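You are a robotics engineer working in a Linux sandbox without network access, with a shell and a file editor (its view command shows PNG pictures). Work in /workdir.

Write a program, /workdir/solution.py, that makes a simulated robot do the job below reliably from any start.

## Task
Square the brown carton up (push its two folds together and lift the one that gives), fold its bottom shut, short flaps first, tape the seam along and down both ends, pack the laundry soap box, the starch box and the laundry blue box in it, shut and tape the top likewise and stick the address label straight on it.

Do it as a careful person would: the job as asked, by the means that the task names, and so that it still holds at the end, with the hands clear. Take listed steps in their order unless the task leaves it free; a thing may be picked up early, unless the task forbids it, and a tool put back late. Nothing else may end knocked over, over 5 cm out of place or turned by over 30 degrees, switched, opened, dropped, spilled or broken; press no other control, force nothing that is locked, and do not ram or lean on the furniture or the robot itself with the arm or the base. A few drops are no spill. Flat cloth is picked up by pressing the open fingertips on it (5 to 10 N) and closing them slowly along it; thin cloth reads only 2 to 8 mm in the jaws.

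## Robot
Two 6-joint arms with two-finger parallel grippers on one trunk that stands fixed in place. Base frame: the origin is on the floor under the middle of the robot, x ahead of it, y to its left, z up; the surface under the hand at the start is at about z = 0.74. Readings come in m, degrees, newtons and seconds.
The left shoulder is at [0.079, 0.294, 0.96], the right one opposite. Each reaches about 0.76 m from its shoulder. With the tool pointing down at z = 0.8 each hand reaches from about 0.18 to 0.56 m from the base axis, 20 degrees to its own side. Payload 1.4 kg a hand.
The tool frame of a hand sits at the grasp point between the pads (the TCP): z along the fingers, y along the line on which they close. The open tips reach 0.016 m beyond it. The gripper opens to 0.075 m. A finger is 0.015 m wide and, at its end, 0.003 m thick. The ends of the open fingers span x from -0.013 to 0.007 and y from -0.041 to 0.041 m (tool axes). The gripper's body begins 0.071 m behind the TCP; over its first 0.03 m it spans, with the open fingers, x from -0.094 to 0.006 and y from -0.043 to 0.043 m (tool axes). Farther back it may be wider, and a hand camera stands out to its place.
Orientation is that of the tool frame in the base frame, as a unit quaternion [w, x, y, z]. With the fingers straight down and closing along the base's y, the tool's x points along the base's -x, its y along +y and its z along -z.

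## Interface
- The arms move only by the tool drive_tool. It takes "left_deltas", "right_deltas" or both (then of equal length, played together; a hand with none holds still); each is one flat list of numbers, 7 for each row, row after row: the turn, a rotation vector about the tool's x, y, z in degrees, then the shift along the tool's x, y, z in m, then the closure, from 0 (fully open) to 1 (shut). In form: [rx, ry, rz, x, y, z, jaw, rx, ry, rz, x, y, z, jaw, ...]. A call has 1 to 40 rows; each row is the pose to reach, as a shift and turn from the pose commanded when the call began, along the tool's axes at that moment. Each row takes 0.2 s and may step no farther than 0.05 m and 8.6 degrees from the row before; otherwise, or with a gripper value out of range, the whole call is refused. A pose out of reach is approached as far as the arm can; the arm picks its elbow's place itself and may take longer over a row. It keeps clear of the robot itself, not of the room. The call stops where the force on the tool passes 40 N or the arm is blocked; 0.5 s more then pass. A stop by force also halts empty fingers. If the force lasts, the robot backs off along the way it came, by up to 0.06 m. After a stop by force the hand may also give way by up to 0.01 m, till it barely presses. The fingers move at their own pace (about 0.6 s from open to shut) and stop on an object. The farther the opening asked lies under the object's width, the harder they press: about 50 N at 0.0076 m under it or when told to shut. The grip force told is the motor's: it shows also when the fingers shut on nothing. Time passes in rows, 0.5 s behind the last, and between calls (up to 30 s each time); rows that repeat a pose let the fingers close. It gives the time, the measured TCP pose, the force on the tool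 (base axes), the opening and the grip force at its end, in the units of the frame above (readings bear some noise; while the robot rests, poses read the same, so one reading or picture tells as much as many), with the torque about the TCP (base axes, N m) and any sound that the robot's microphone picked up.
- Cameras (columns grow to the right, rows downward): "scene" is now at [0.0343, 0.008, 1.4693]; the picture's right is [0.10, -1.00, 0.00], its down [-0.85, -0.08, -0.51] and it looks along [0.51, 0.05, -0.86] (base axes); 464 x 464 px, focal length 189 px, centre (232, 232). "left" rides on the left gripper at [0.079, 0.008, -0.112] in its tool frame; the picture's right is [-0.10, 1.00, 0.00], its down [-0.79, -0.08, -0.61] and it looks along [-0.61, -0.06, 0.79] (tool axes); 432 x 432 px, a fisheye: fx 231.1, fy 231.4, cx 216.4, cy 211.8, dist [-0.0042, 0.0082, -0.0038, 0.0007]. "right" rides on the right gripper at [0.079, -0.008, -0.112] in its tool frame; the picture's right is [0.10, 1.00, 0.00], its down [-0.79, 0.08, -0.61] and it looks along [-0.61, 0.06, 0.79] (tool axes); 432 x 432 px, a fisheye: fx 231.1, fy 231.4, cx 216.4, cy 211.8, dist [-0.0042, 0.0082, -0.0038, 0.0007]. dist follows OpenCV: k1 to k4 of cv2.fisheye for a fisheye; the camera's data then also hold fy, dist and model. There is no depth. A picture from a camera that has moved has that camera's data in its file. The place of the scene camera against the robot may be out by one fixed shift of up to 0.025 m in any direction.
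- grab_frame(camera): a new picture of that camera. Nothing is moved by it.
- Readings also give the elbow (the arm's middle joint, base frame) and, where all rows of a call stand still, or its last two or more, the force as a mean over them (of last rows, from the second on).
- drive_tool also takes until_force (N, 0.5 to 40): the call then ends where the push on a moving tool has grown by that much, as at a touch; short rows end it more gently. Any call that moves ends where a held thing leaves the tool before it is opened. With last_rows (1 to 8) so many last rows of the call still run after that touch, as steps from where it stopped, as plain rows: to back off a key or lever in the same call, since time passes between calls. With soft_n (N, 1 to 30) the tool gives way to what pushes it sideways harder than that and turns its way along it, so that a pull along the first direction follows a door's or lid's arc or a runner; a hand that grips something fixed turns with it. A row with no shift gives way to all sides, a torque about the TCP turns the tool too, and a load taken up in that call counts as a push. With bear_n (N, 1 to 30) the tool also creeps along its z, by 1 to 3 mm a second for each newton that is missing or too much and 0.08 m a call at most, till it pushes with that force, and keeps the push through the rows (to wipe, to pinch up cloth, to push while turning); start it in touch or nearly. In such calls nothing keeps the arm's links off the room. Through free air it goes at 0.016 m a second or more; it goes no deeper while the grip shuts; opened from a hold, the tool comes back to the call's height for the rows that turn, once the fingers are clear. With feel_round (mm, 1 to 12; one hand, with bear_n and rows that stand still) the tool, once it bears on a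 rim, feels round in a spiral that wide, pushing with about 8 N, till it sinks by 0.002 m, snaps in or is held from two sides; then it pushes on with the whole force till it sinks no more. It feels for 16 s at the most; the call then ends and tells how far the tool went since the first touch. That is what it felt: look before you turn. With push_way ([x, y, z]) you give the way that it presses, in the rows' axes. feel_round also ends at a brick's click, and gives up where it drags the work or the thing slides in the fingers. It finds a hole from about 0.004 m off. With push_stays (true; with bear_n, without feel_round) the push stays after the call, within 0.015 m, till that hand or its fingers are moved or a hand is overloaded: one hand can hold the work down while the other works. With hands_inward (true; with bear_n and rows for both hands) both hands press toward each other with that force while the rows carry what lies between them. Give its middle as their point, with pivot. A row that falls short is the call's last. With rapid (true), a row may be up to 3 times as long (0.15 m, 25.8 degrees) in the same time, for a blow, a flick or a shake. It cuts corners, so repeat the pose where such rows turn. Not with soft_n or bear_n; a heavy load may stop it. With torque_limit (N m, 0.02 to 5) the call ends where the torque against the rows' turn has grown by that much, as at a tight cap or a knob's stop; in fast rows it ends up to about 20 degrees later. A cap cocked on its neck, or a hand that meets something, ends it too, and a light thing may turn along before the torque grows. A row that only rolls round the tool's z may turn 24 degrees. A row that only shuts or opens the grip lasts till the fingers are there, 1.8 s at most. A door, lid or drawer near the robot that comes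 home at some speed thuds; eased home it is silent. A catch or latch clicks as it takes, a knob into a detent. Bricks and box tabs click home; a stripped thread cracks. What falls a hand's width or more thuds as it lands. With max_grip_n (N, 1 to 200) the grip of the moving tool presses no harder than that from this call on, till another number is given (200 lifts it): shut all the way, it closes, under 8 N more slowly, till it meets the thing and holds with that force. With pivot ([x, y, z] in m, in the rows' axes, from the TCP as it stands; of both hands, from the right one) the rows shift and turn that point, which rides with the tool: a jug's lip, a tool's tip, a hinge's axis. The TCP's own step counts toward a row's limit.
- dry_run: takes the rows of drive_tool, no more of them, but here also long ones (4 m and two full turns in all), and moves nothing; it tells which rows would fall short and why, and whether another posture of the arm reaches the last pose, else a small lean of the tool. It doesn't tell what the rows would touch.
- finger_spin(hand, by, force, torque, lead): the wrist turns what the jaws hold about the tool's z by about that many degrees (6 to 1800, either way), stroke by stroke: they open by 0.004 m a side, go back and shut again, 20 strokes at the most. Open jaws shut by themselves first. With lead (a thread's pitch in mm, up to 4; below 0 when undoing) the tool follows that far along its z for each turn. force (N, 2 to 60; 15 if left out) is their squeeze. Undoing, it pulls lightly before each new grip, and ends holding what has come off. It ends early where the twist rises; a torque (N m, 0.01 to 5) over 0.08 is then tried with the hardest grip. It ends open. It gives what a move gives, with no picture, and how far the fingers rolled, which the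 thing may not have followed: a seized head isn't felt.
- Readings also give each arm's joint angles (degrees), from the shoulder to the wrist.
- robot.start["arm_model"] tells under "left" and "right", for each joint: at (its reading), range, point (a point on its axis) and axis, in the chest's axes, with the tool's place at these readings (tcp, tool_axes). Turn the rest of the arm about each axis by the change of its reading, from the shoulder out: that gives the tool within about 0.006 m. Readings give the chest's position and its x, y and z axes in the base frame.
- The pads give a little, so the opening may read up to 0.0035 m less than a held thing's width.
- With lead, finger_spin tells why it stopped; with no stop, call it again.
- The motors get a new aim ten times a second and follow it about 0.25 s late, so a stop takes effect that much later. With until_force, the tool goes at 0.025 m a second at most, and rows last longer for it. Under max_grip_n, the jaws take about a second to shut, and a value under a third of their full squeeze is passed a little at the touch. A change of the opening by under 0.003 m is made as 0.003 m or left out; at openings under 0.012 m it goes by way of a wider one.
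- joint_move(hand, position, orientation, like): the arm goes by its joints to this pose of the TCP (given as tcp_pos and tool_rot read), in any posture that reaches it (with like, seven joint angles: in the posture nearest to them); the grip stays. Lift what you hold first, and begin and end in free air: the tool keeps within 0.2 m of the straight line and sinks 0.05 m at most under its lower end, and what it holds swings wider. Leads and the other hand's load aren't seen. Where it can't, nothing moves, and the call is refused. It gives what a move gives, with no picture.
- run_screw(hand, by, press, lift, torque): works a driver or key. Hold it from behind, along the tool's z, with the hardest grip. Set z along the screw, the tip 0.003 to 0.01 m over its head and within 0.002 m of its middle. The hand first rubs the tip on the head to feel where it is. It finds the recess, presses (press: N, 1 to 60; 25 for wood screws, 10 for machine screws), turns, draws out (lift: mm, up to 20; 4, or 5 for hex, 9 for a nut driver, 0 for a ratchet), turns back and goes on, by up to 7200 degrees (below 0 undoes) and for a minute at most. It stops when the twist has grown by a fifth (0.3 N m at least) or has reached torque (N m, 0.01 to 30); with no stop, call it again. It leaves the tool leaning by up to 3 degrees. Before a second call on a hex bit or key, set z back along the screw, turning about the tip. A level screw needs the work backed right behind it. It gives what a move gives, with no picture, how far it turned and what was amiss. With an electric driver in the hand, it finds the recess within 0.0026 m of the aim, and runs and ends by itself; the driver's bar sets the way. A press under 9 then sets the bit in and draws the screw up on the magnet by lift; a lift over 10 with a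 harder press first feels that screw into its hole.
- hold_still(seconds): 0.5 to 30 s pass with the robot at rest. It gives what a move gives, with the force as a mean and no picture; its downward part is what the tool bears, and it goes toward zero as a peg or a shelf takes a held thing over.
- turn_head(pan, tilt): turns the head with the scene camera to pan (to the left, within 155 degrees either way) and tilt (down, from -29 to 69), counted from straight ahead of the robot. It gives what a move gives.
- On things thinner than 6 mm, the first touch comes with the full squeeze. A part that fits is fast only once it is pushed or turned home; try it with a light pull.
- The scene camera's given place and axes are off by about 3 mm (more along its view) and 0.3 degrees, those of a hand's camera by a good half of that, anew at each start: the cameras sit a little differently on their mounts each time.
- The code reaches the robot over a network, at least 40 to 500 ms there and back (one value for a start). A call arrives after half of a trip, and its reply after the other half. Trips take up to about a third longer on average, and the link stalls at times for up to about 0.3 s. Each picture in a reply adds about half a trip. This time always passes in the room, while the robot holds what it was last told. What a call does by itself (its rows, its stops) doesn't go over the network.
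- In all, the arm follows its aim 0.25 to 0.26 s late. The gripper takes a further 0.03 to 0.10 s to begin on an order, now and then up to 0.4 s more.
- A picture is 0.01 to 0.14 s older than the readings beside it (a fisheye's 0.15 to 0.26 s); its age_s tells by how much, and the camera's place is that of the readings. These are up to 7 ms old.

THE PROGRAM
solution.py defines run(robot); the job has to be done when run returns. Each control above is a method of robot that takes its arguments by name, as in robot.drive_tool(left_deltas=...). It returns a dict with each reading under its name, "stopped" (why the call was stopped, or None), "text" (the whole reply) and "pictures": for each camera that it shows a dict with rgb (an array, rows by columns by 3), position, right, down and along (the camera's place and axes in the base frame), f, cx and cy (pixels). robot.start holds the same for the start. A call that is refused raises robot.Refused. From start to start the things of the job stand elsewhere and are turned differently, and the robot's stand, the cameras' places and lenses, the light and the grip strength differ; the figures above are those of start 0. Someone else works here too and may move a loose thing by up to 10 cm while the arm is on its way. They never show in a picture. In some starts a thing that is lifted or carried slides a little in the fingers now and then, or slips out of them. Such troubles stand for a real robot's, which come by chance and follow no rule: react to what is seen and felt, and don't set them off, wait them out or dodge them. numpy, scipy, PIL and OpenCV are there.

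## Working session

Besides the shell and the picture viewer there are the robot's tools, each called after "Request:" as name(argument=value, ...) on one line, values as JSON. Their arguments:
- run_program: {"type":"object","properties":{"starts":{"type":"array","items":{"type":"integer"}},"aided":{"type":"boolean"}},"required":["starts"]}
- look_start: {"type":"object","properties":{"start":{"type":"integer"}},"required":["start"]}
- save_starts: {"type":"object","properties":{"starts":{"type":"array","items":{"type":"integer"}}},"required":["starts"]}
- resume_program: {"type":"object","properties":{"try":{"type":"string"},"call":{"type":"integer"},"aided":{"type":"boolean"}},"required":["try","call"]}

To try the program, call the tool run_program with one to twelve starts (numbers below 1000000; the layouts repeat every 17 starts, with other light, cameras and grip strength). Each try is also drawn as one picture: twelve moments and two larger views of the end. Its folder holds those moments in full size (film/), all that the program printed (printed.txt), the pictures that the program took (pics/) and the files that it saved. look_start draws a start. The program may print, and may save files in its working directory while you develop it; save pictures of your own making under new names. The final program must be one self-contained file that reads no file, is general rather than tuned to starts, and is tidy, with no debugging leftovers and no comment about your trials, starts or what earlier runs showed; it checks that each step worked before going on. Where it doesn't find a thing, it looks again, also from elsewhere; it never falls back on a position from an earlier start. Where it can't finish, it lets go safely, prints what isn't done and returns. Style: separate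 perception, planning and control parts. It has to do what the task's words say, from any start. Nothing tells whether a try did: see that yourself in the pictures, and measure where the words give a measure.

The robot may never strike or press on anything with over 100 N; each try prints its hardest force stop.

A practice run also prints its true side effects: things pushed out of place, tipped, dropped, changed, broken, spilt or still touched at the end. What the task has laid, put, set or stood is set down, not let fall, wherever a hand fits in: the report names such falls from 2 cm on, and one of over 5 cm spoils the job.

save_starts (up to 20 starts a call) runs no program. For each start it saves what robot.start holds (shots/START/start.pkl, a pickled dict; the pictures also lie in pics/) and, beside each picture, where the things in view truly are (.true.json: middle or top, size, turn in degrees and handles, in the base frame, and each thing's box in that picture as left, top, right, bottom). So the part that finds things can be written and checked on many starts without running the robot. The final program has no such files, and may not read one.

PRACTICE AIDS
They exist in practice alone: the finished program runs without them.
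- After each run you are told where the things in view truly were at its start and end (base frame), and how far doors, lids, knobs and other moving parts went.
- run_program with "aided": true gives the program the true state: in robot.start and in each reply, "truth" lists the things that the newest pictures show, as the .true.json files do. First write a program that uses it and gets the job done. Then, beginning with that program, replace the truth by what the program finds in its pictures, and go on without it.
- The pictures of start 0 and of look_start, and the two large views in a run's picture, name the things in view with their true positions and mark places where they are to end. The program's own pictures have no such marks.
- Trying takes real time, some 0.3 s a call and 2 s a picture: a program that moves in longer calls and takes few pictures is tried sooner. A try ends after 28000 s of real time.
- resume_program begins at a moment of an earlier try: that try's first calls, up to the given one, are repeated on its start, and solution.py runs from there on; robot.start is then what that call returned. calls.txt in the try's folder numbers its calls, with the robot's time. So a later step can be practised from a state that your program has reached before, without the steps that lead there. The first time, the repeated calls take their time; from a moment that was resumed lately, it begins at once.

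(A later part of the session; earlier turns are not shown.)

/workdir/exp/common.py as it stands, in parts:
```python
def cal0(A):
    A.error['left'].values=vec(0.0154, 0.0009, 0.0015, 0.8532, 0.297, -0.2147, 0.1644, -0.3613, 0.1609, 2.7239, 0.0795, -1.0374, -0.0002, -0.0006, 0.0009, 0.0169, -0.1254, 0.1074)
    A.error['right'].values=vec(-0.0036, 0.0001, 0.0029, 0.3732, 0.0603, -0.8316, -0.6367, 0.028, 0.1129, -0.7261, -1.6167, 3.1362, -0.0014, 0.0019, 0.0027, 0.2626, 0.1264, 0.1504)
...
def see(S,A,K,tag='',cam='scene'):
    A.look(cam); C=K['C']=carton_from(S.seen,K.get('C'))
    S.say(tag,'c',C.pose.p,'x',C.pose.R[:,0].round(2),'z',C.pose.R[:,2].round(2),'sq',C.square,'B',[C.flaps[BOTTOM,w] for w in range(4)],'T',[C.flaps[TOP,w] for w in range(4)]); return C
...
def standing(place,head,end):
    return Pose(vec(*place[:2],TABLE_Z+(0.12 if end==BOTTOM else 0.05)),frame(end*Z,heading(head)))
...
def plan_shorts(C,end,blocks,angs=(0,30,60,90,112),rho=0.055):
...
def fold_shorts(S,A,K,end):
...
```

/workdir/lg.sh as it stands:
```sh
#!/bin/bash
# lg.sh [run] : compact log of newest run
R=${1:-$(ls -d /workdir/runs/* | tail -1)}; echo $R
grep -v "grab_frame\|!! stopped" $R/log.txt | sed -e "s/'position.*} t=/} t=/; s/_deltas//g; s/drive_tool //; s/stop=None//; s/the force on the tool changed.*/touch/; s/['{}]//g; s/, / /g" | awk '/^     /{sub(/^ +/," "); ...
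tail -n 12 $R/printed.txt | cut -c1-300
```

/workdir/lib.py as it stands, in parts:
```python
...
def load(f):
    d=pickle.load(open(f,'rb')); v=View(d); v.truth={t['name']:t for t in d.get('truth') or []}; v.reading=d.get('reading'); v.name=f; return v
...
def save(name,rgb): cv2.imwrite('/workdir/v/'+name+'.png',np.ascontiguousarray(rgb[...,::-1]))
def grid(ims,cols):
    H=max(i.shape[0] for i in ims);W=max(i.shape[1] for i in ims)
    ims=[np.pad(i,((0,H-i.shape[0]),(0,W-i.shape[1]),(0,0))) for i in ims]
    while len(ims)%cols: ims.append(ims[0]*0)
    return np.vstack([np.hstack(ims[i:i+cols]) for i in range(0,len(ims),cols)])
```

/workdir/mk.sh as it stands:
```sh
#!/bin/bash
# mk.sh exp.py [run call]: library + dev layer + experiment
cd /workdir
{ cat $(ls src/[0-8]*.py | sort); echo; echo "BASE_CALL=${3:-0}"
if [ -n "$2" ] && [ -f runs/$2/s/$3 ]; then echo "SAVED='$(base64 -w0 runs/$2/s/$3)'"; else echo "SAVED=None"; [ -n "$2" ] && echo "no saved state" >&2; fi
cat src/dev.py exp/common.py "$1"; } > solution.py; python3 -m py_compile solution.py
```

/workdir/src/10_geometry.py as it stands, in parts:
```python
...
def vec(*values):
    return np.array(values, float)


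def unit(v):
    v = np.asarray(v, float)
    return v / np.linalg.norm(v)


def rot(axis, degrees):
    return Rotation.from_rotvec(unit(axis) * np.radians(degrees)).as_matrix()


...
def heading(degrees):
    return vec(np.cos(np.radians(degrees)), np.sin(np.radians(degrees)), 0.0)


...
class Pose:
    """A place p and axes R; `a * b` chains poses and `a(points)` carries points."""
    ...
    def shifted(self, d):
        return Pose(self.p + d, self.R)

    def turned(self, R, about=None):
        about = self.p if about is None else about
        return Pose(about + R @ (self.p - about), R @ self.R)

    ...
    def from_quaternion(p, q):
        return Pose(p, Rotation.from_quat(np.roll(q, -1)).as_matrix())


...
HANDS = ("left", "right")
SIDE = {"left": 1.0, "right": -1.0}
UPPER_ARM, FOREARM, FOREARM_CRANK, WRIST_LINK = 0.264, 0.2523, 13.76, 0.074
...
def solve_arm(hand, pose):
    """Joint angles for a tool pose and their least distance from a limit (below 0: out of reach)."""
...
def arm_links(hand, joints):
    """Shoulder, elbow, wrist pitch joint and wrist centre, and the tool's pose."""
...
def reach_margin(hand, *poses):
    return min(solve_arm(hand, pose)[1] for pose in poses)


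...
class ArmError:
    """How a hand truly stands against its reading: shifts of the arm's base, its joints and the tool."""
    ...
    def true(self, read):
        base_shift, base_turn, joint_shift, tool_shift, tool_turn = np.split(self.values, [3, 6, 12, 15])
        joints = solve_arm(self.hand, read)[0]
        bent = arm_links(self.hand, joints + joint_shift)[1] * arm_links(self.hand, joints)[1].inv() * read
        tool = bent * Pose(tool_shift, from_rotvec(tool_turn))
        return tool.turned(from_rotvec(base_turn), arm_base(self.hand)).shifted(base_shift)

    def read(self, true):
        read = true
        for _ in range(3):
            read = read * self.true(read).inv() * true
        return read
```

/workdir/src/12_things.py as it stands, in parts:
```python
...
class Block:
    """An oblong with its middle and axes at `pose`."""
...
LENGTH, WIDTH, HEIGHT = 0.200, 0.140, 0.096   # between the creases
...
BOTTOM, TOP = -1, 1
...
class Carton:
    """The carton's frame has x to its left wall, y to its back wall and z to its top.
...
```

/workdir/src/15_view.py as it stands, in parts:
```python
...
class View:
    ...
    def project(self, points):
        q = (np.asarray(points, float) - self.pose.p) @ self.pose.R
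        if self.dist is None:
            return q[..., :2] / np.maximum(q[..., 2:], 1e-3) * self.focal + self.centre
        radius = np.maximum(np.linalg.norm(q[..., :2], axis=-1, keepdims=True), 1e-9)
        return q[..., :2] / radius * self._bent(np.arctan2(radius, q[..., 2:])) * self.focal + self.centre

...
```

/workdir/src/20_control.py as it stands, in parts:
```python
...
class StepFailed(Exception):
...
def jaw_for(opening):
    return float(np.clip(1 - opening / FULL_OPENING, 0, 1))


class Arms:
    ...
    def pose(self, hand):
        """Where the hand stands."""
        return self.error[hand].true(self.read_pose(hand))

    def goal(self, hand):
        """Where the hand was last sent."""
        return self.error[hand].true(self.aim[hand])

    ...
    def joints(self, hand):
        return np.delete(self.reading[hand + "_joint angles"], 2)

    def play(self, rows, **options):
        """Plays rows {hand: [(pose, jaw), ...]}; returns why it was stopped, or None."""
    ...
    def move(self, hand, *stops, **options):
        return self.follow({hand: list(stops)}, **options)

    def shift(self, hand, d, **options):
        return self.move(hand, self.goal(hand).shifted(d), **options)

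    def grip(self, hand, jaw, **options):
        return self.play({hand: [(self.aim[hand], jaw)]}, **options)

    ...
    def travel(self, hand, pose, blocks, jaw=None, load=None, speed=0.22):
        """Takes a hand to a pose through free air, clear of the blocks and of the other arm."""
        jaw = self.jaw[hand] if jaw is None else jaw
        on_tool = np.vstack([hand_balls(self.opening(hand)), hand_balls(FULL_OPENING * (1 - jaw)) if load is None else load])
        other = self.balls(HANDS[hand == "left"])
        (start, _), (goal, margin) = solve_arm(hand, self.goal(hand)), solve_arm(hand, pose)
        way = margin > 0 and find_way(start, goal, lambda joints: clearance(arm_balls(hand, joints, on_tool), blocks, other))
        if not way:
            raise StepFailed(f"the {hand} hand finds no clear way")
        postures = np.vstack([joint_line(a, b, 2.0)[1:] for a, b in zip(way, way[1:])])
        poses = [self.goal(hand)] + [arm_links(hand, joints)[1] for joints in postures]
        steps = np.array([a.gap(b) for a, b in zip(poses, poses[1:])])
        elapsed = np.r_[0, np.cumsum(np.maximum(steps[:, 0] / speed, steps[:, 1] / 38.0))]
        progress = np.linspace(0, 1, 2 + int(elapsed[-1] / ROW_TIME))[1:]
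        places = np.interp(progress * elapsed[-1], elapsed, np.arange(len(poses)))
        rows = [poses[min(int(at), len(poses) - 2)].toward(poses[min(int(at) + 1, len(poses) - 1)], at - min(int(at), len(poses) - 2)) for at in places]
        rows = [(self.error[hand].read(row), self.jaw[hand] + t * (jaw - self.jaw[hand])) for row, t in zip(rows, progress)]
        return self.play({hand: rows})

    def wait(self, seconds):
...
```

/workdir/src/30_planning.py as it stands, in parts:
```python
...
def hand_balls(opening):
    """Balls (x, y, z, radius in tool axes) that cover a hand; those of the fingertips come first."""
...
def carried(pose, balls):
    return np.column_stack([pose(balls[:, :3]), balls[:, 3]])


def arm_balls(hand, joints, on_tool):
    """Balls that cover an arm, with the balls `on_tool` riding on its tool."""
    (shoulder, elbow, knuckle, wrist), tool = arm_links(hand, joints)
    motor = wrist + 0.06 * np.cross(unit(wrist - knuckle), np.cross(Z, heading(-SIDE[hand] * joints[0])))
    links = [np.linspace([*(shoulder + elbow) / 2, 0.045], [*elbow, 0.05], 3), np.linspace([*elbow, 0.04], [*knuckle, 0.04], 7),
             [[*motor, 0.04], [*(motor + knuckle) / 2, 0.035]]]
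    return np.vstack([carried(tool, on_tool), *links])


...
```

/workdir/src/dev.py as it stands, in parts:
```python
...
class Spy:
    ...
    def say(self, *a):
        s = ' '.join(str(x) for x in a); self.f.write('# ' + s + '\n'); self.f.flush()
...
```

```bash
cd /workdir && python3 - <<'E'
import json
for t in json.load(open('shots/0/pics/000_scene.true.json'))['things']: print(t)
E
./lg.sh runs/027_start0 | tail -30
```

```text
{'name': 'brown carton', 'centre': [0.445, -0.088, 0.742], 'size': [0.2, 0.096, 0.004], 'yaw': -88.0, 'tilt': 0, 'foot_top_z': [0.74, 0.743]}
{'name': 'laundry soap box', 'centre': [0.358, 0.17, 0.755], 'size': [0.085, 0.048, 0.03], 'yaw': -145.0, 'tilt': 0, 'foot_top_z': [0.74, 0.77], 'box': [188, 239, 208, 264]}
{'name': 'brown carton inside', 'top': [0.403, -0.09, 0.813], 'size': [0.188, 0.128], 'yaw': -88.0}
{'name': 'starch box', 'centre': [0.535, 0.088, 0.758], 'size': [0.075, 0.046, 0.036], 'yaw': -168.0, 'tilt': 0, 'foot_top_z': [0.74, 0.776], 'box': [217, 208, 229, 227]}
{'name': 'laundry blue box', 'centre': [0.346, 0.267, 0.757], 'size': [0.06, 0.042, 0.034], 'yaw': 44.0, 'tilt': 0, 'foot_top_z': [0.74, 0.774], 'box': [165, 242, 183, 261]}
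{'name': 'address label', 'centre': [0.499, 0.217, 0.815], 'size': [0.076, 0.114, 0.0], 'yaw': -71.0, 'tilt': 0, 'foot_top_z': [0.814, 0.816], 'box': [182, 204, 202, 227]}
{'name': 'brown carton left bottom flap', 'centre': [0.364, -0.061, 0.748], 'handles': [[0.337, -0.085, 0.749]], 'moves': 'turns', 'axis': [0.04, -1.0, 0.03], 'pivot': [0.4, -0.06, 0.748], 'now': 0.0, 'shut_open': [90.0, 0.0], 'box': [238, 247, 268, 265]}
{'name': 'label feeder', 'centre': [0.523, 0.225, 0.777], 'size': [0.12, 0.118, 0.075], 'yaw': -71.0, 'tilt': 0, 'foot_top_z': [0.74, 0.815], 'box': [177, 202, 208, 231]}
{'name': 'brown carton front bottom flap', 'centre': [0.361, -0.092, 0.742], 'handles': [[0.333, -0.06, 0.742]], 'moves': 'turns', 'axis': [-0.04, 1.0, 0.0], 'pivot': [0.397, -0.09, 0.742], 'now': 0.0, 'shut_open': [90.0, 0.0], 'box': [238, 263, 286, 268]}
{'name': 'brown carton left wall', 'centre': [0.444, -0.058, 0.748], 'moves': 'turns', 'axis': [-1.0, -0.04, 0.0], 'pivot': [0.446, -0.128, 0.749], 'now': 2.0, 'shut_open': [90.0, 0.0], 'box': [237, 229, 266, 248]}
{'name': 'brown carton back bottom flap', 'centre': [0.366, -0.231, 0.751], 'handles': [[0.34, -0.265, 0.751]], 'moves': 'turns', 'axis': [0.04, -1.0, 0.0], 'pivot': [0.402, -0.23, 0.751], 'now': 0.0, 'shut_open': [90.0, 0.0], 'box': [273, 250, 322, 269]}
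{'name': 'brown carton back wall', 'centre': [0.45, -0.228, 0.751], 'moves': 'turns', 'axis': [-1.0, -0.04, 0.0], 'pivot': [0.454, -0.328, 0.749], 'now': 178.0, 'shut_open': [90.0, 0.0], 'box': [273, 231, 320, 253]}
{'name': 'brown carton left top flap', 'centre': [0.524, -0.055, 0.748], 'handles': [[0.551, -0.054, 0.748]], 'moves': 'turns', 'axis': [-0.04, 1.0, -0.03], 'pivot': [0.488, -0.057, 0.748], 'now': 0.0, 'shut_open': [90.0, 0.0], 'box': [239, 216, 253, 230]}
{'name': 'brown carton front top flap', 'centre': [0.529, -0.085, 0.742], 'handles': [[0.556, -0.084, 0.742]], 'moves': 'turns', 'axis': [0.04, -1.0, 0.0], 'pivot': [0.493, -0.087, 0.742], 'now': 0.0, 'shut_open': [90.0, 0.0]}
{'name': 'brown carton back top flap', 'centre': [0.534, -0.225, 0.751], 'handles': [[0.561, -0.224, 0.751]], 'moves': 'turns', 'axis': [-0.04, 1.0, 0.0], 'pivot': [0.498, -0.227, 0.751], 'now': 0.0, 'shut_open': [90.0, 0.0], 'box': [284, 217, 315, 232]}
61 right: 1 until_force: 4 t=82.4 stop=stopped in row 1 (right hand): touch R p=[0.4248 -0.2696 0.9654] F=[0.1 -0.2 -0.3] o=0.0024
# landed c [ 0.441  -0.1962  0.8606] x [ 1.    0.01 -0.01] z [-0.01 -0.   -1.  ] sq 77.7 B [0.0 -3.3 -0.0 0.1] T [0.0 -0.0 0.2 0.0]
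63 right: 4 t=84.3  R p=[0.4539 -0.2699 0.9655] F=[-4.5 -0.4 0.1] o=0.0024
# dragged c [ 0.457  -0.1952  0.8607] x [ 1.    0.01 -0.01] z [-0.01 -0.01 -1.  ] sq 88.7 B [0.0 -2.8 -0.0 0.1] T [0.0 -0.0 0.2 0.0]
65 right: 1 t=85.7  R p=[0.4575 -0.2701 0.9655] F=[-3.7 0.8 -1.2] o=0.0024
# dragged c [ 0.4589 -0.1951  0.8609] x [ 1.    0.01 -0.02] z [-0.02 -0.01 -1.  ] sq 90.1 B [0.0 -2.8 -0.0 0.1] T [0.0 -0.0 0.2 0.0]
67 right: 1 t=87.2  R p=[0.4571 -0.2697 0.9651] F=[0.5 0.5 1.7] o=0.0297
68 right: 3 t=88.7  R p=[0.4464 -0.2713 1.0248] F=[-1.3 0.0 0.3] o=0.0297
#  c [ 0.4585 -0.1935  0.859 ] x [1.   0.04 0.  ] z [ 0.  0. -1.] sq 88.3 B [0.0 -7.5 -0.0 0.1] T [0.0 -0.0 0.2 0.0]
# (0.0017 0.012 (55 -36 -30) (25 15 70) 0.009 0.002 0.004)
70 right: 16 t=93.8  R p=[0.5866 -0.2001 0.9733] F=[1.9 0.1 0.5] o=0.0
71 left: 14 t=97.0  L p=[0.3366 -0.1783 1.0471] F=[-0.2 2.9 -0.5] o=0.0 !! left hand out of reach approached as far as the arm can: row 12 (row 12: the arm would meet the other arm; short by 0.007 m and 1.0 degrees) | the left forearm leant on something up to 
72 left: 13 right: 13 t=97.9 stop=stopped in row 1 (left hand): the arm was blocked (forearm on the other arm); the commanded pose is now the measured one L p=[0.3367 -0.1781 1.0473] F=[0.7 -0.1 -0.2] o=0.0 R p=[0.5885 -0.201 0.973] F=[-0.5 -1.0 -0.2] o=0.0 !!
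# (0 15) bbf=-8 btf=-0 bw=92 fbf=0 ftf=1 lbf=0 ltf=0 lw=88 rbf=-0 rtf=0 rw=88
73 left: 13 right: 13 t=98.8 stop=stopped in row 1 (left hand): the arm was blocked (forearm on the other arm); the commanded pose is now the measured one L p=[0.3369 -0.178 1.0475] F=[-0.3 0.7 -0.1] o=0.0 R p=[0.5883 -0.2012 0.973] F=[-2.4 -0.8 -1.0] o=0.0 !!
# (30 45) bbf=-8 btf=-0 bw=92 fbf=0 ftf=1 lbf=0 ltf=0 lw=88 rbf=-0 rtf=0 rw=88
74 left: 16 right: 16 t=99.8 stop=stopped in row 2 (left hand): the arm was blocked (forearm on the other arm); the commanded pose is now the measured one L p=[0.3372 -0.178 1.0476] F=[-0.8 1.2 -0.5] o=0.0 R p=[0.5886 -0.2015 0.974] F=[-3.8 -0.6 -1.2] o=0.0 !!
# (60 75) bbf=-8 btf=-0 bw=92 fbf=0 ftf=1 lbf=0 ltf=0 lw=88 rbf=-0 rtf=0 rw=88
#  c [ 0.4584 -0.1934  0.859 ] x [ 1.    0.04 -0.  ] z [-0.  0. -1.] sq 88.3 B [0.0 -7.5 -0.0 0.1] T [0.0 -0.0 0.2 0.0]
76 left: 17 right: 17 t=101.1  L p=[0.3374 -0.1783 1.0481] F=[-0.7 1.2 -1.9] o=0.0 R p=[0.5823 -0.2019 0.9674] F=[5.9 1.3 1.2] o=0.0 !! left hand out of reach approached as far as the arm can: row 1 (row 1: the arm would meet the other arm; short by 0.008 m an
# (90,) bbf=-8 btf=-0 bw=92 fbf=0 ftf=1 lbf=0 ltf=0 lw=88 rbf=-0 rtf=0 rw=88
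77 left: 20 right: 20 t=102.1 stop=stopped in row 2 (left hand): the arm was blocked (forearm on the other arm); the commanded pose is now the measured one L p=[0.3376 -0.1786 1.0483] F=[0.1 0.5 -0.4] o=0.0 R p=[0.5822 -0.2022 0.9676] F=[-2.6 -0.7 -1.5] o=0.0 
# (100 112) bbf=-8 btf=-0 bw=92 fbf=0 ftf=1 lbf=0 ltf=0 lw=88 rbf=-0 rtf=0 rw=88
#  c [ 0.4584 -0.1934  0.859 ] x [ 1.    0.04 -0.  ] z [-0.  0. -1.] sq 88.3 B [0.0 -7.5 -0.0 0.1] T [0.0 -0.0 0.2 0.0]
79 left: 24 right: 24 t=103.4 stop=stopped in row 1 (left hand): the arm was blocked (arm near the other arm); the commanded pose is now the measured one L p=[0.3378 -0.1785 1.0482] F=[-0.9 1.0 -1.9] o=0.0 R p=[0.5823 -0.2024 0.9679] F=[-3.3 -1.1 -1.4] o=0.0 !
# (100 90 75 60) bbf=-8 btf=-0 bw=92 fbf=0 ftf=1 lbf=0 ltf=0 lw=88 rbf=-0 rtf=0 rw=88
#  c [ 0.4584 -0.1934  0.859 ] x [ 1.    0.04 -0.  ] z [-0.  0. -1.] sq 88.3 B [0.0 -7.5 -0.0 0.1] T [0.0 -0.0 0.2 0.0]
81 left: 3 right: 3 t=105.1  L p=[0.2882 -0.1462 1.0844] F=[1.5 -2.9 1.3] o=0.0 R p=[0.5551 -0.219 1.0276] F=[-2.4 0.0 -2.3] o=0.0 !! stops so far: 5
82 hold_still seconds: 3 t=108.9  L p=[0.2876 -0.1459 1.0848] F=[1.7 -1.3 0.5] o=0.0 R p=[0.5554 -0.2193 1.0286] F=[0.1 -0.5 -0.9] o=0.0 !! stops so far: 5
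#  c [ 0.4584 -0.1934  0.859 ] x [ 1.    0.04 -0.  ] z [-0.  0. -1.] sq 88.3 B [0.0 -7.5 -0.0 0.1] T [0.0 -0.0 0.2 0.0]
```

View /workdir/runs/027_start0/film/10_109s.png

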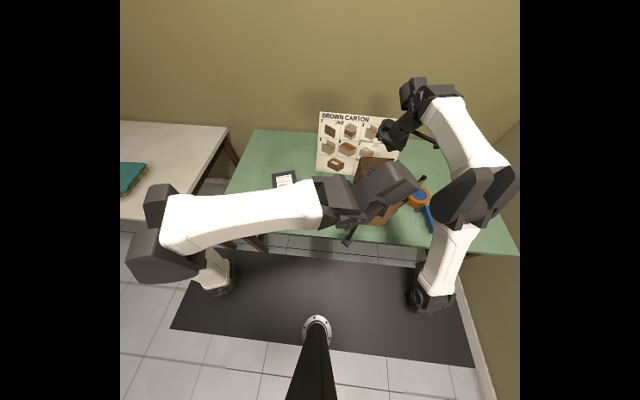

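```bash
cd /workdir && cat lib.py && cat > t11.py <<'E'
from lib import *
import pickle
for n in ('075','078','080'):
    r=pickle.load(open(f'runs/027_start0/k/{n}_scene.pkl','rb'))['reading']
    J={h:np.delete(r[h+'_joint angles'],2) for h in HANDS}
    B={h:arm_balls(h,J[h],hand_balls(0)) for h in HANDS}
    D=cdist(B['left'][:,:3],B['right'][:,:3])-B['left'][:,3:]-B['right'][:,3]
    i,j=np.unravel_index(D.argmin(),D.shape); print(J,D.min(),i-len(B['left']),j-len(B['right']),B['left'][i],B['right'][j])
    for h in HANDS: print(h,arm_links(h,J[h])[0].round(3).tolist(), r[h+'_elbow'])
E
python3 t11.py; grep -n "leant" runs/027_start0/log.txt | cut -c1-500 | head -3
```

```text
import glob,pickle
for f in sorted(glob.glob('/workdir/src/[0-8]*.py')): exec(open(f).read())
np.set_printoptions(precision=4,suppress=True,linewidth=200)
def load(f):
    d=pickle.load(open(f,'rb')); v=View(d); v.truth={t['name']:t for t in d.get('truth') or []}; v.reading=d.get('reading'); v.name=f; return v
def rectify(v,origin,ax,ay,w,h,res=0.001):
    gx,gy=np.meshgrid(np.arange(-w/2,w/2,res)+res/2,np.arange(-h/2,h/2,res)+res/2)
    P=origin+gx[...,None]*ax+gy[...,None]*ay
    u=v.project(P).astype(np.float32)
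    return cv2.remap(v.rgb,u[...,0],u[...,1],cv2.INTER_CUBIC)
def save(name,rgb): cv2.imwrite('/workdir/v/'+name+'.png',np.ascontiguousarray(rgb[...,::-1]))
def grid(ims,cols):
    H=max(i.shape[0] for i in ims);W=max(i.shape[1] for i in ims)
    ims=[np.pad(i,((0,H-i.shape[0]),(0,W-i.shape[1]),(0,0))) for i in ims]
    while len(ims)%cols: ims.append(ims[0]*0)
    return np.vstack([np.hstack(ims[i:i+cols]) for i in range(0,len(ims),cols)])
{'left': array([ 65.5,  23.5,  78.9,  21. , 115.6,  26.6]), 'right': array([ 12.6,  43.2,  49.3,  61.7,  82.8, -65.3])} 0.017854274681318415 -37 -7 [ 0.3042 -0.1742  1.1636  0.014 ] [ 0.3364 -0.2382  1.1689  0.04  ]
left [[0.068, 0.282, 0.96], [0.112, 0.186, 1.202], [0.217, -0.044, 1.208], [0.242, -0.1, 1.167]] [0.1121, 0.186, 1.202]
right [[0.08, -0.296, 0.96], [0.256, -0.256, 1.152], [0.497, -0.202, 1.202], [0.529, -0.195, 1.135]] [0.2562, -0.256, 1.1519]
{'left': array([ 65.5,  23.5,  78.9,  20.7, 115.6,  26.6]), 'right': array([ 12.6,  41.5,  53.5,  59.9,  82.8, -65.3])} 0.01661700627372304 -37 -7 [ 0.3043 -0.1744  1.1644  0.014 ] [ 0.3314 -0.2393  1.1705  0.04  ]
left [[0.068, 0.282, 0.96], [0.112, 0.186, 1.202], [0.217, -0.044, 1.208], [0.242, -0.1, 1.168]] [0.1121, 0.186, 1.202]
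right [[0.08, -0.296, 0.96], [0.25, -0.257, 1.158], [0.494, -0.203, 1.196], [0.524, -0.196, 1.129]] [0.25, -0.2571, 1.1579]
{'left': array([ 65.5,  23.5,  78.9,  20.7, 115.6,  26.6]), 'right': array([ 12.6,  41.5,  53.4,  59.9,  82.8, -65.3])} 0.016625875786815507 -37 -7 [ 0.3043 -0.1744  1.1644  0.014 ] [ 0.3313 -0.2394  1.1707  0.04  ]
left [[0.068, 0.282, 0.96], [0.112, 0.186, 1.202], [0.217, -0.044, 1.208], [0.242, -0.1, 1.168]] [0.1121, 0.186, 1.202]
right [[0.08, -0.296, 0.96], [0.25, -0.257, 1.158], [0.494, -0.203, 1.197], [0.524, -0.196, 1.13]] [0.25, -0.2571, 1.1579]
27:     !! left hand out of reach, approached as far as the arm can: row 12 (row 12: the arm would meet the other arm; short by 0.007 m and 1.0 degrees) | the left forearm leant on something, up to 5 N
48:     !! left hand out of reach, approached as far as the arm can: row 1 (row 1: the arm would meet the other arm; short by 0.008 m and 1.0 degrees) | the right forearm leant on something, up to 5 N | stops so far: 3
```

```bash
cd /workdir && cat > t12.py <<'E'
from lib import *
import sys
exec(open('exp/common.py').read())
class A: error={h:ArmError(h) for h in HANDS}
cal0(A)
ims=[]
for f in sys.argv[1:]:
    v=load(f); r=v.reading; s=2.2
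    im=cv2.resize(v.rgb,None,fx=s,fy=s,interpolation=cv2.INTER_CUBIC); im=(255*(im/255.)**0.6).astype(np.uint8)
    for h in HANDS:
        P=A.error[h].true(Pose.from_quaternion(r[h+'_tcp_pos'],r[h+'_tool_rot']))
        B=arm_balls(h,solve_arm(h,P)[0],hand_balls(r[h+'_opening']))
        for b in B[B[:,3]>0.012]:
            u=v.project(b[:3]); d=(b[:3]-v.pose.p)@v.pose.R[:,2]
            if d>0.05: cv2.circle(im,tuple(((u+0.5)*s).astype(int)),int(b[3]/d*v.focal[0]*s),(255,0,0),1)
    ims.append(im[200:800])
save('a',grid(ims,1))
E
python3 t12.py runs/027_start0/k/075_scene.pkl runs/027_start0/k/060_scene.pkl
```

```text
(no output)
```

View /workdir/v/a.png

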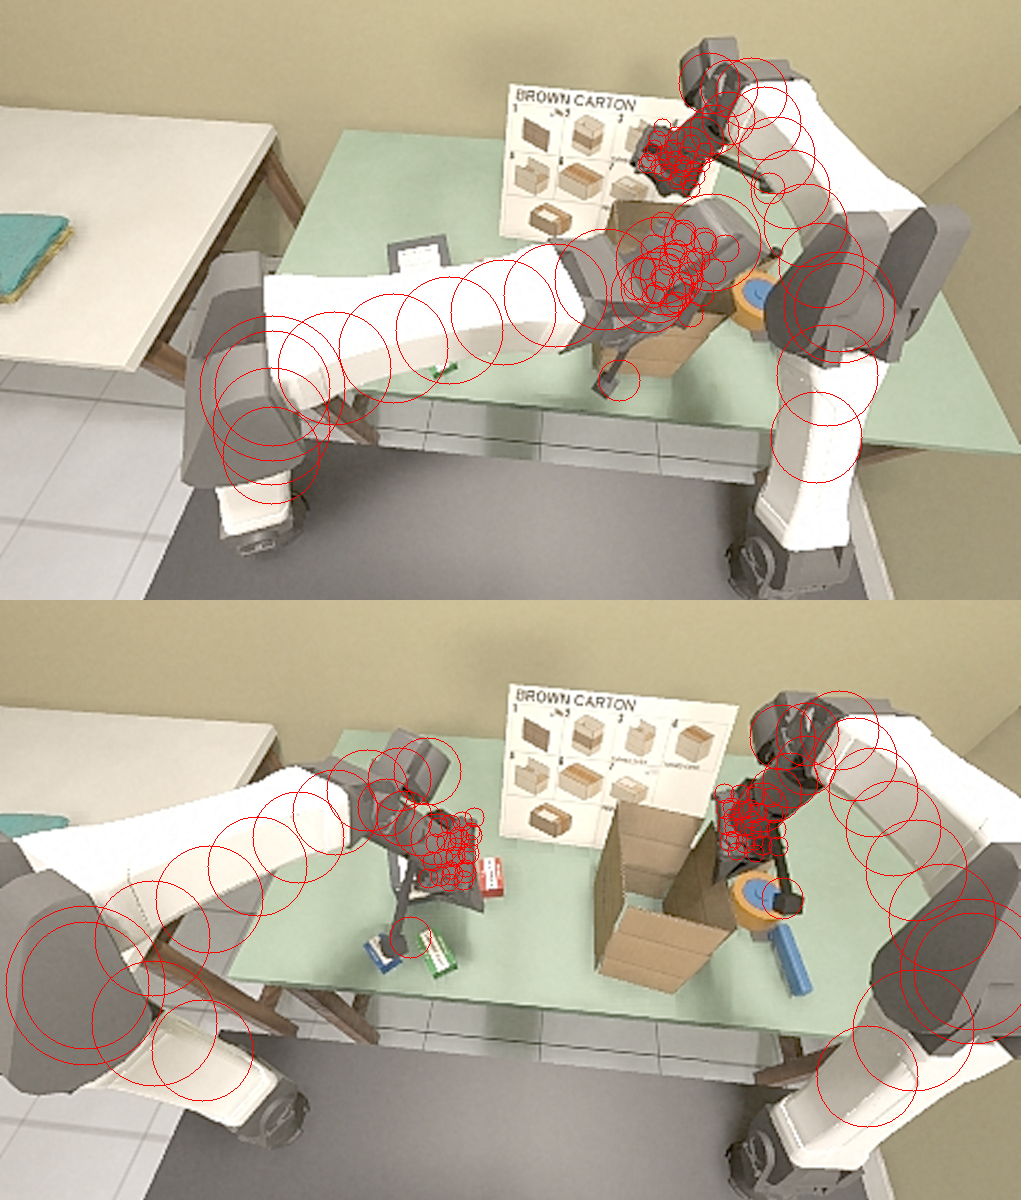

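```bash
cd /workdir && python3 - <<'E'
s=open('src/30_planning.py').read()
a=s.index("    motor = wrist"); b=s.index("    return np.vstack([carried(tool")
s=s[:a]+'''    across = np.cross(Z, heading(-SIDE[hand] * joints[0]))
    crank = elbow + 0.06 * rot(across, FOREARM_CRANK - 90) @ unit(knuckle - elbow)
    outward = np.cross(unit(wrist - knuckle), across)
    links = [np.linspace([*(shoulder + elbow) / 2, 0.042], [*elbow, 0.052], 3), np.linspace([*crank, 0.045], [*knuckle, 0.038], 7),
             [[*wrist + 0.072 * outward, 0.043], [*wrist + 0.04 * outward, 0.04], [*(wrist + knuckle) / 2 + 0.04 * outward, 0.038]]]
'''+s[b:]
open('src/30_planning.py','w').write(s)
E
python3 t11.py | grep -v "^left\|^right" | cut -c100-; python3 t12.py runs/027_start0/k/075_scene.pkl
cat > t13.py <<'E'
from lib import *
exec(open('exp/common.py').read())
from multiprocessing import Pool
def f(a):
    place,head,end=a
    C=Carton(standing(place,head,end))
    r=plan_shorts(C,end,[Block(Pose((0.6,0,0.64)),(0.7,2,0.2)),Block(Pose((0,0,1.0)),(0.1,0.1,1.2)),Block(Pose((0,0,0.7)),(0.33,0.8,0.32))])
    return a,r[0][:-1] if r else None
for r in Pool().map(f,[(p,h,e) for p in ((0.45,-0.19),(0.42,-0.1)) for h in (0,-15,-25,-35) for e in (BOTTOM,TOP)]): print(r)
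E
nproc; time python3 t13.py
```

```text
1.7,  82.8, -65.3])} 0.027063345160875087 -34 -11 [ 0.2914 -0.1708  1.142   0.014 ] [ 0.2559 -0.2562  1.1524  0.052 ]
9.9,  82.8, -65.3])} 0.027962945506116228 -38 -8 [ 0.3043 -0.1744  1.1644  0.014 ] [ 0.3348 -0.2386  1.2104  0.0427]
9.9,  82.8, -65.3])} 0.028028071985467355 -38 -8 [ 0.3043 -0.1744  1.1644  0.014 ] [ 0.3347 -0.2386  1.2105  0.0427]
2
(((0.45, -0.19), 0, -1), (0.0016, 0.012, (55, -36, -30), (25, 15, 70), 0.007, 0.003, 0.002))
(((0.45, -0.19), 0, 1), (0.0098, 0.012, (45, -36, -60), (15, 15, 110), 0.01, 0.01, 0.017))
(((0.45, -0.19), -15, -1), (0.0106, 0.024, (55, -12, 0), (15, 15, 90), 0.011, 0.018, 0.018))
(((0.45, -0.19), -15, 1), (0.0152, 0.024, (45, -12, 0), (5, 15, 90), 0.02, 0.018, 0.022))
(((0.45, -0.19), -25, -1), (0.0116, 0.012, (45, -24, -30), (15, 15, 70), 0.016, 0.012, 0.017))
(((0.45, -0.19), -25, 1), (0.0152, 0.024, (45, -12, 0), (5, 15, 90), 0.02, 0.018, 0.022))
(((0.45, -0.19), -35, -1), (0.0146, 0.024, (45, -12, 0), (5, 15, 90), 0.02, 0.015, 0.022))
(((0.45, -0.19), -35, 1), (0.0152, 0.024, (45, -12, 0), (5, 15, 90), 0.02, 0.018, 0.022))
(((0.42, -0.1), 0, -1), (0.0098, 0.012, (45, -36, -60), (15, 15, 70), 0.01, 0.012, 0.023))
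(((0.42, -0.1), 0, 1), (0.0126, 0.024, (35, -36, -60), (5, 15, 90), 0.013, 0.018, 0.032))
(((0.42, -0.1), -15, -1), (0.0116, 0.012, (45, -24, -30), (15, 15, 70), 0.016, 0.012, 0.019))
(((0.42, -0.1), -15, 1), (0.0152, 0.024, (45, -12, 0), (5, 15, 90), 0.02, 0.018, 0.022))
(((0.42, -0.1), -25, -1), (0.0148, 0.024, (45, -12, 0), (5, 15, 90), 0.02, 0.015, 0.022))
(((0.42, -0.1), -25, 1), (0.0152, 0.024, (45, -12, 0), (5, 15, 90), 0.02, 0.018, 0.022))
(((0.42, -0.1), -35, -1), (0.0152, 0.024, (45, -12, 0), (5, 15, 90), 0.02, 0.018, 0.022))
(((0.42, -0.1), -35, 1), (0.0152, 0.024, (45, -12, 0), (5, 15, 90), 0.02, 0.018, 0.022))
real	0m8.764s
user	0m16.505s
sys	0m0.108s
```

View /workdir/v/a.png

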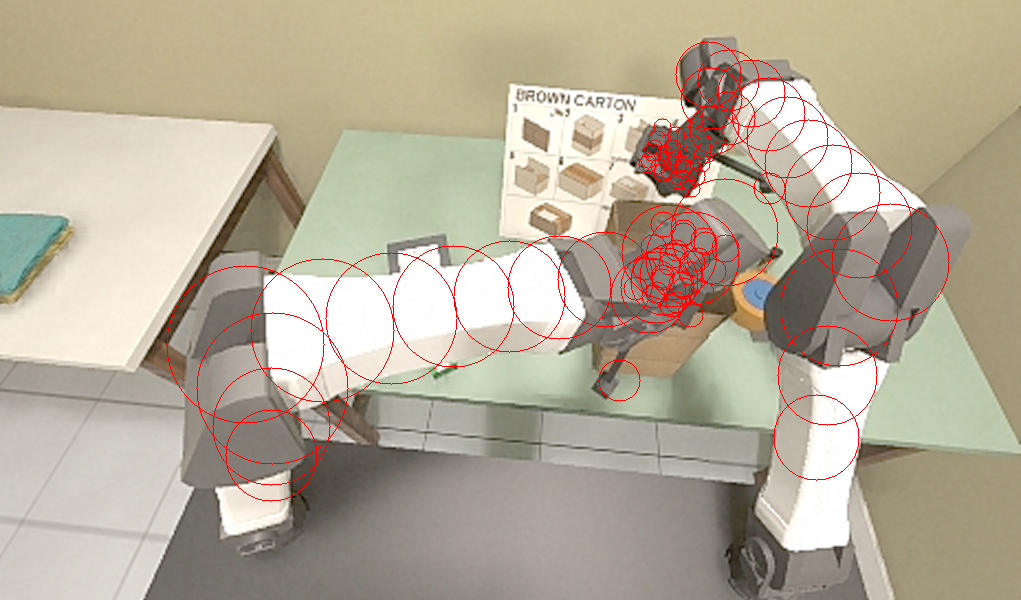

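```bash
cd /workdir && python3 - <<'E'
s=open('src/30_planning.py').read()
s=s.replace("[*elbow, 0.052], 3), np.linspace([*crank, 0.045], [*knuckle, 0.038], 7)","[*elbow, 0.07], 3), np.linspace([*crank, 0.06], [*knuckle, 0.048], 7)").replace("0.072 * outward, 0.043]","0.072 * outward, 0.055]").replace("outward, 0.04], [*(wrist","outward, 0.045], [*(wrist").replace("outward, 0.038]]]","outward, 0.045]]]").replace("/ 2, 0.042]","/ 2, 0.05]")
open('src/30_planning.py','w').write(s)
s=open('src/20_control.py').read()
s=s.replace("        return self.play({hand: rows})\n","        if self.play({hand: rows}):\n            raise StepFailed(f\"the {hand} hand was stopped on its way\")\n")
open('src/20_control.py','w').write(s)
E
python3 t11.py | grep -v "^left\|^right" | cut -c100-; python3 t13.py
cat > exp/e21.py <<'E'
def main(S,A,K):
    cal0(A); C=see(S,A,K)
    G=A.goal('right'); P=G.turned(rot(Z,-25),C.pose.p).shifted(vec(0.0,0.03,0)); S.say(reach_margin('right',P))
    A.move('right',P,speed=0.05,spin=20); C=see(S,A,K)
    A.shift('right',-0.03*Z,until_force=4); C=see(S,A,K,'landed')
    for i in range(2):
        A.shift('right',C.pose.R[:,0]*WIDTH*np.cos(np.radians(C.square)),speed=0.04); C=see(S,A,K,'dragged')
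    A.grip('right',jaw_for(0.03)); A.move('right',A.goal('right')*Pose(-0.06*Z))
    fold_shorts(S,A,K,BOTTOM)
E
python3 - <<'E'
import sys; sys.path.insert(0,'/workdir')
from lib import *
v=load('/workdir/runs/027_start0/k/060_scene.pkl'); r=v.reading
G=Pose.from_quaternion(r['right_tcp_pos'],r['right_tool_rot']); print(G.p,solve_arm('right',G))
for y in (-15,-25,-35):
  print(solve_arm('right',G.turned(rot(Z,y),vec(0.441,-0.196,0.86)).shifted(vec(0,0.03,0))))
E
```

```text
1.7,  82.8, -65.3])} 0.005796310551373252 -3 -10 [ 0.2586 -0.1358  1.2275  0.055 ] [ 0.2584 -0.2556  1.2124  0.06  ]
9.9,  82.8, -65.3])} 0.005406073874814815 -3 -9 [ 0.2586 -0.1357  1.228   0.055 ] [ 0.295  -0.2475  1.2139  0.058 ]
9.9,  82.8, -65.3])} 0.005387323076426309 -3 -9 [ 0.2586 -0.1357  1.228   0.055 ] [ 0.295  -0.2475  1.214   0.058 ]
(((0.45, -0.19), 0, -1), (-0.016, 0.024, (55, -24, 0), (25, 15, 90), 0.002, 0.012, -0.023))
(((0.45, -0.19), 0, 1), (-0.0005, 0.012, (55, -36, -30), (15, 15, 110), 0.007, 0.01, -0.001))
(((0.45, -0.19), -15, -1), (0.0084, 0.024, (55, -36, -30), (15, 15, 90), 0.009, 0.018, 0.012))
(((0.45, -0.19), -15, 1), (0.011, 0.012, (35, -36, -60), (5, 15, 70), 0.011, 0.015, 0.017))
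(((0.45, -0.19), -25, -1), (0.0106, 0.012, (55, -12, 0), (15, 15, 70), 0.011, 0.012, 0.02))
(((0.45, -0.19), -25, 1), (0.0145, 0.012, (45, -24, -30), (5, 15, 70), 0.016, 0.015, 0.027))
(((0.45, -0.19), -35, -1), (0.0116, 0.012, (55, 0, 0), (15, 15, 70), 0.012, 0.012, 0.019))
(((0.45, -0.19), -35, 1), (0.0145, 0.012, (45, -24, -30), (5, 15, 70), 0.016, 0.015, 0.034))
(((0.42, -0.1), 0, -1), (0.0068, 0.012, (55, -36, -30), (15, 15, 90), 0.007, 0.01, 0.011))
(((0.42, -0.1), 0, 1), (0.0103, 0.024, (45, -36, -30), (5, 15, 90), 0.01, 0.018, 0.019))
(((0.42, -0.1), -15, -1), (0.0106, 0.012, (55, -12, 0), (15, 15, 70), 0.011, 0.012, 0.023))
(((0.42, -0.1), -15, 1), (0.0145, 0.012, (45, -24, -30), (5, 15, 70), 0.016, 0.015, 0.029))
(((0.42, -0.1), -25, -1), (0.0121, 0.024, (45, -24, -30), (5, 15, 90), 0.013, 0.015, 0.017))
(((0.42, -0.1), -25, 1), (0.0145, 0.012, (45, -24, -30), (5, 15, 70), 0.016, 0.015, 0.035))
(((0.42, -0.1), -35, -1), (0.0151, 0.024, (45, -12, 0), (5, 15, 90), 0.02, 0.018, 0.022))
(((0.42, -0.1), -35, 1), (0.0151, 0.024, (45, -12, 0), (5, 15, 90), 0.02, 0.018, 0.022))
[ 0.4246 -0.2697  0.9665] (array([ 4.6949, 21.1382, 81.5878, 67.2745, 89.8144, -0.238 ]), 20.72552292385086)
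(array([10.0924, 17.9717, 85.8358, 66.7444, 93.2953, 19.8709]), 21.25555908886423)
(array([11.1678, 15.7676, 88.6724, 66.9118, 95.0424, 30.8372]), 21.088216371428288)
(array([12.5956, 14.035 , 90.8233, 67.656 , 96.6514, 42.2109]), 20.344044097612226)
```

```bash
cd /workdir && ./mk.sh exp/e21.py 024_start0 59
```

```text
(no output)
```

Request:
resume_program(try="024_start0", call=59, aided=true)

```text
start 0: the program ran to its end; ended at 118 s after 26 calls; force stops 0; side effects: none; picture: runs/028_start0/film.png
truly, at the start (base frame, m): brown carton middle [0.445, -0.088, 0.742], turned -88.0 degrees; laundry soap box middle [0.358, 0.17, 0.755], turned -145.0 degrees; brown carton inside top [0.403, -0.09, 0.813], turned -88.0 degrees; starch box middle [0.535, 0.088, 0.758], turned -168.0 degrees; laundry blue box middle [0.346, 0.267, 0.757], turned 44.0 degrees; address label middle [0.499, 0.217, 0.815], turned -71.0 degrees; brown carton left bottom flap middle [0.364, -0.061, 0.748], turned to 0.0 degrees (shut 90.0, open 0.0); label feeder middle [0.523, 0.225, 0.777], turned -71.0 degrees; brown carton front bottom flap middle [0.361, -0.092, 0.742], turned to 0.0 degrees (shut 90.0, open 0.0); brown carton left wall middle [0.444, -0.058, 0.748], turned to 2.0 degrees (shut 90.0, open 0.0); brown carton back bottom flap middle [0.366, -0.231, 0.751], turned to 0.0 degrees (shut 90.0, open 0.0); brown carton back wall middle [0.45, -0.228, 0.751], turned to 178.0 degrees (shut 90.0, open 0.0); brown carton left top flap middle [0.524, -0.055, 0.748], turned to 0.0 degrees (shut 90.0, open 0.0); brown carton front top flap middle [0.529, -0.085, 0.742], turned to 0.0 degrees (shut 90.0, open 0.0); brown carton back top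 flap middle [0.534, -0.225, 0.751], turned to 0.0 degrees (shut 90.0, open 0.0)
truly, at the end (base frame, m): brown carton middle [0.449, -0.155, 0.859], turned -132.0 degrees; laundry soap box middle [0.358, 0.17, 0.755], turned -145.0 degrees; brown carton inside top [0.503, -0.203, 0.901], turned -132.0 degrees; starch box middle [0.535, 0.088, 0.758], turned -168.0 degrees; laundry blue box middle [0.346, 0.267, 0.757], turned 44.0 degrees; address label middle [0.499, 0.217, 0.815], turned -71.0 degrees; brown carton front bottom flap middle [0.449, -0.155, 0.943], turned to -0.7 degrees (shut 90.0, open 0.0); brown carton back bottom flap middle [0.477, -0.3, 0.942], turned to -10.6 degrees (shut 90.0, open 0.0); brown carton left bottom flap middle [0.528, -0.151, 0.939], turned to 1.4 degrees (shut 90.0, open 0.0); brown carton right bottom flap middle [0.393, -0.3, 0.939], turned to 1.3 degrees (shut 90.0, open 0.0); brown carton back wall middle [0.472, -0.296, 0.859], turned to 130.2 degrees (shut 90.0, open 0.0); brown carton left wall middle [0.529, -0.15, 0.859], turned to 49.8 degrees (shut 90.0, open 0.0); brown carton right wall middle [0.392, -0.3, 0.859], turned to 49.8 degrees (shut 90.0, open 0.0); brown carton front top flap middle [0.449, -0.155, 0.775], turned to -0.2 degrees (shut 90.0, open 0.0); brown carton back top flap middle [0.471, -0.296, 0.775], turned to 0.8 degrees (shut 90.0, open 0.0); brown carton left top flap middle [0.529, -0.15, 0.779], turned to 0.0 degrees (shut 90.0, open 0.0)
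truly, parts that move: brown carton left bottom flap turns from 90 (shut) to 0 (open) degrees: 0 at the start, 0 to 8.9 on the way, 1.4 at the end; brown carton front bottom flap turns from 90 (shut) to 0 (open) degrees: 0 at the start, -6.9 to 0.1 on the way, -0.7 at the end; brown carton left wall turns from 90 (shut) to 0 (open) degrees: 2 at the start, 2 to 89.4 on the way, 49.8 at the end; brown carton back bottom flap turns from 90 (shut) to 0 (open) degrees: 0 at the start, -23.2 to 0 on the way, -10.6 at the end; brown carton back wall turns from 90 (shut) to 0 (open) degrees: 178 at the start, 90.6 to 178 on the way, 130.2 at the end; brown carton left top flap turns from 90 (shut) to 0 (open) degrees: 0 at the start, 0 to 0 on the way, 0 at the end; brown carton front top flap turns from 90 (shut) to 0 (open) degrees: 0 at the start, -0.4 to 0.5 on the way, -0.2 at the end; brown carton back top flap turns from 90 (shut) to 0 (open) degrees: 0 at the start, -4.8 to 0.8 on the way, 0.8 at the end
```

```bash
cd /workdir && ./lg.sh
```

```text
/workdir/runs/028_start0

#  c [ 0.4408 -0.1964  0.8614] x [ 1.    0.01 -0.02] z [-0.02 -0.01 -1.  ] sq 77.3 B [0.0 -3.2 -0.0 0.1] T [0.0 0.0 0.2 0.0]
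# 22.391032548970216
61 right: 7 t=83.5  R p=[0.3928 -0.2259 0.9661] F=[1.2 0.1 -1.2] o=0.0024
#  c [ 0.4348 -0.1628  0.8613] x [ 0.91 -0.41 -0.02] z [-0.02  0.01 -1.  ] sq 81.5 B [0.0 -3.1 -0.0 0.1] T [0.0 0.0 0.2 0.0]
63 right: 2 until_force: 4 t=85.0 stop=stopped in row 1 (right hand): touch R p=[0.3926 -0.2256 0.9656] F=[-2.5 -1.4 0.1] o=0.0024
# landed c [ 0.4349 -0.163   0.8609] x [ 0.91 -0.41 -0.01] z [-0.02  0.   -1.  ] sq 81.7 B [0.0 -3.4 -0.0 0.1] T [0.0 0.0 0.2 0.0]
65 right: 3 t=86.8  R p=[0.4105 -0.2352 0.9652] F=[-4.1 0.6 -1.1] o=0.0024
# dragged c [ 0.4488 -0.1697  0.8606] x [ 0.91 -0.42 -0.01] z [-0.01 -0.   -1.  ] sq 86.3 B [0.0 -3.3 -0.0 0.1] T [0.0 0.0 0.2 0.0]
67 right: 2 t=88.3  R p=[0.4179 -0.2391 0.9649] F=[-3.6 -0.3 -2.0] o=0.0024
# dragged c [ 0.4526 -0.1719  0.8606] x [ 0.91 -0.42 -0.01] z [-0.01 -0.   -1.  ] sq 89.4 B [0.0 -3.0 -0.0 0.1] T [0.0 0.0 0.2 0.0]
69 right: 1 t=89.8  R p=[0.4176 -0.2396 0.9639] F=[1.9 1.3 1.3] o=0.0297
70 right: 2 t=90.9  R p=[0.4072 -0.2381 1.0215] F=[0.4 -0.5 -2.0] o=0.0297
#  c [ 0.453  -0.1713  0.859 ] x [ 0.91 -0.41  0.  ] z [ 0. -0. -1.] sq 88.2 B [0.0 -7.6 -0.0 0.1] T [0.0 0.0 0.2 0.0]
# (0.0104 0.024 (55 -12 0) (15 15 70) 0.01 0.013 0.019)
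72 right: 15 t=96.2  R p=[0.5609 -0.2468 0.9764] F=[-0.8 -0.1 1.0] o=0.0
73 left: 17 t=100.6  L p=[0.2946 -0.1383 0.9663] F=[-0.3 2.1 -0.1] o=0.0
74 left: 6 right: 6 t=102.6  L p=[0.3309 -0.156 0.9671] F=[-3.5 4.7 -0.8] o=0.0 R p=[0.5328 -0.2268 0.9722] F=[6.8 0.5 2.2] o=0.0
# (0 15) bbf=-8 btf=0 bw=106 fbf=0 ftf=0 lbf=9 ltf=0 lw=74 rbf=6 rtf=0 rw=74
75 left: 6 right: 6 t=104.6  L p=[0.3615 -0.1678 0.9663] F=[-4.4 4.0 -1.1] o=0.0 R p=[0.5198 -0.2171 0.9651] F=[7.6 0.2 5.5] o=0.0
# (30 45) bbf=-8 btf=0 bw=136 fbf=-4 ftf=0 lbf=8 ltf=0 lw=44 rbf=2 rtf=0 rw=44
76 left: 4 right: 4 t=106.1  L p=[0.3784 -0.1812 0.9521] F=[-3.5 1.9 2.0] o=0.0 R p=[0.5022 -0.2103 0.9388] F=[5.9 0.1 2.9] o=0.0
# (60 75) bbf=-9 btf=-1 bw=162 fbf=-4 ftf=0 lbf=6 ltf=0 lw=18 rbf=4 rtf=0 rw=18
#  c [ 0.433  -0.1947  0.859 ] x [0.96 0.29 0.  ] z [ 0. -0. -1.] sq 18.4 B [5.5 -8.8 3.6 -4.4] T [0.0 -0.8 0.2 0.0]
78 left: 2 right: 2 t=107.7  L p=[0.3798 -0.1825 0.9394] F=[-4.6 2.6 3.2] o=0.0 R p=[0.5052 -0.2085 0.9281] F=[4.3 -0.9 7.8] o=0.0
# (90,) bbf=-13 btf=-1 bw=164 fbf=-7 ftf=0 lbf=8 ltf=0 lw=16 rbf=5 rtf=0 rw=16
79 left: 4 right: 4 t=109.2  L p=[0.3805 -0.1841 0.9253] F=[-2.1 1.0 6.1] o=0.0 R p=[0.5126 -0.2132 0.9161] F=[1.5 -2.5 17.8] o=0.0
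# (100 112) bbf=-23 btf=-5 bw=168 fbf=-4 ftf=0 lbf=5 ltf=0 lw=12 rbf=1 rtf=0 rw=12
#  c [ 0.4338 -0.1923  0.859 ] x [ 0.94  0.33 -0.  ] z [-0.    0.01 -1.  ] sq 12.4 B [4.9 -23.2 1.4 -4.1] T [0.0 -4.8 0.2 0.0]
81 left: 8 right: 8 t=112.0  L p=[0.3758 -0.1727 0.9568] F=[0.5 0.7 -1.2] o=0.0 R p=[0.4978 -0.2123 0.9482] F=[-2.3 -0.7 -0.5] o=0.0
# (100 90 75 60) bbf=-11 btf=1 bw=148 fbf=-1 ftf=-0 lbf=2 ltf=0 lw=32 rbf=1 rtf=0 rw=32
#  c [ 0.4204 -0.221   0.8637] x [0.64 0.77 0.03] z [ 0.1  -0.04 -0.99] sq 32.0 B [1.7 -10.8 1.3 -0.8] T [0.0 0.7 0.2 -0.4]
83 left: 3 right: 3 t=113.7  L p=[0.3263 -0.1427 0.9985] F=[1.6 -2.6 -0.2] o=0.0 R p=[0.473 -0.2204 1.0108] F=[0.6 0.3 -1.7] o=0.0
84 hold_still seconds: 3 t=117.4  L p=[0.3262 -0.1427 0.9985] F=[1.7 -2.7 -0.4] o=0.0 R p=[0.4732 -0.2202 1.0114] F=[1.0 0.6 0.2] o=0.0
#  c [ 0.4605 -0.2253  0.859 ] x [ 0.66  0.75 -0.  ] z [-0.  0. -1.] sq 49.8 B [1.4 -10.6 1.3 -0.7] T [0.0 0.8 0.2 -0.2]
```

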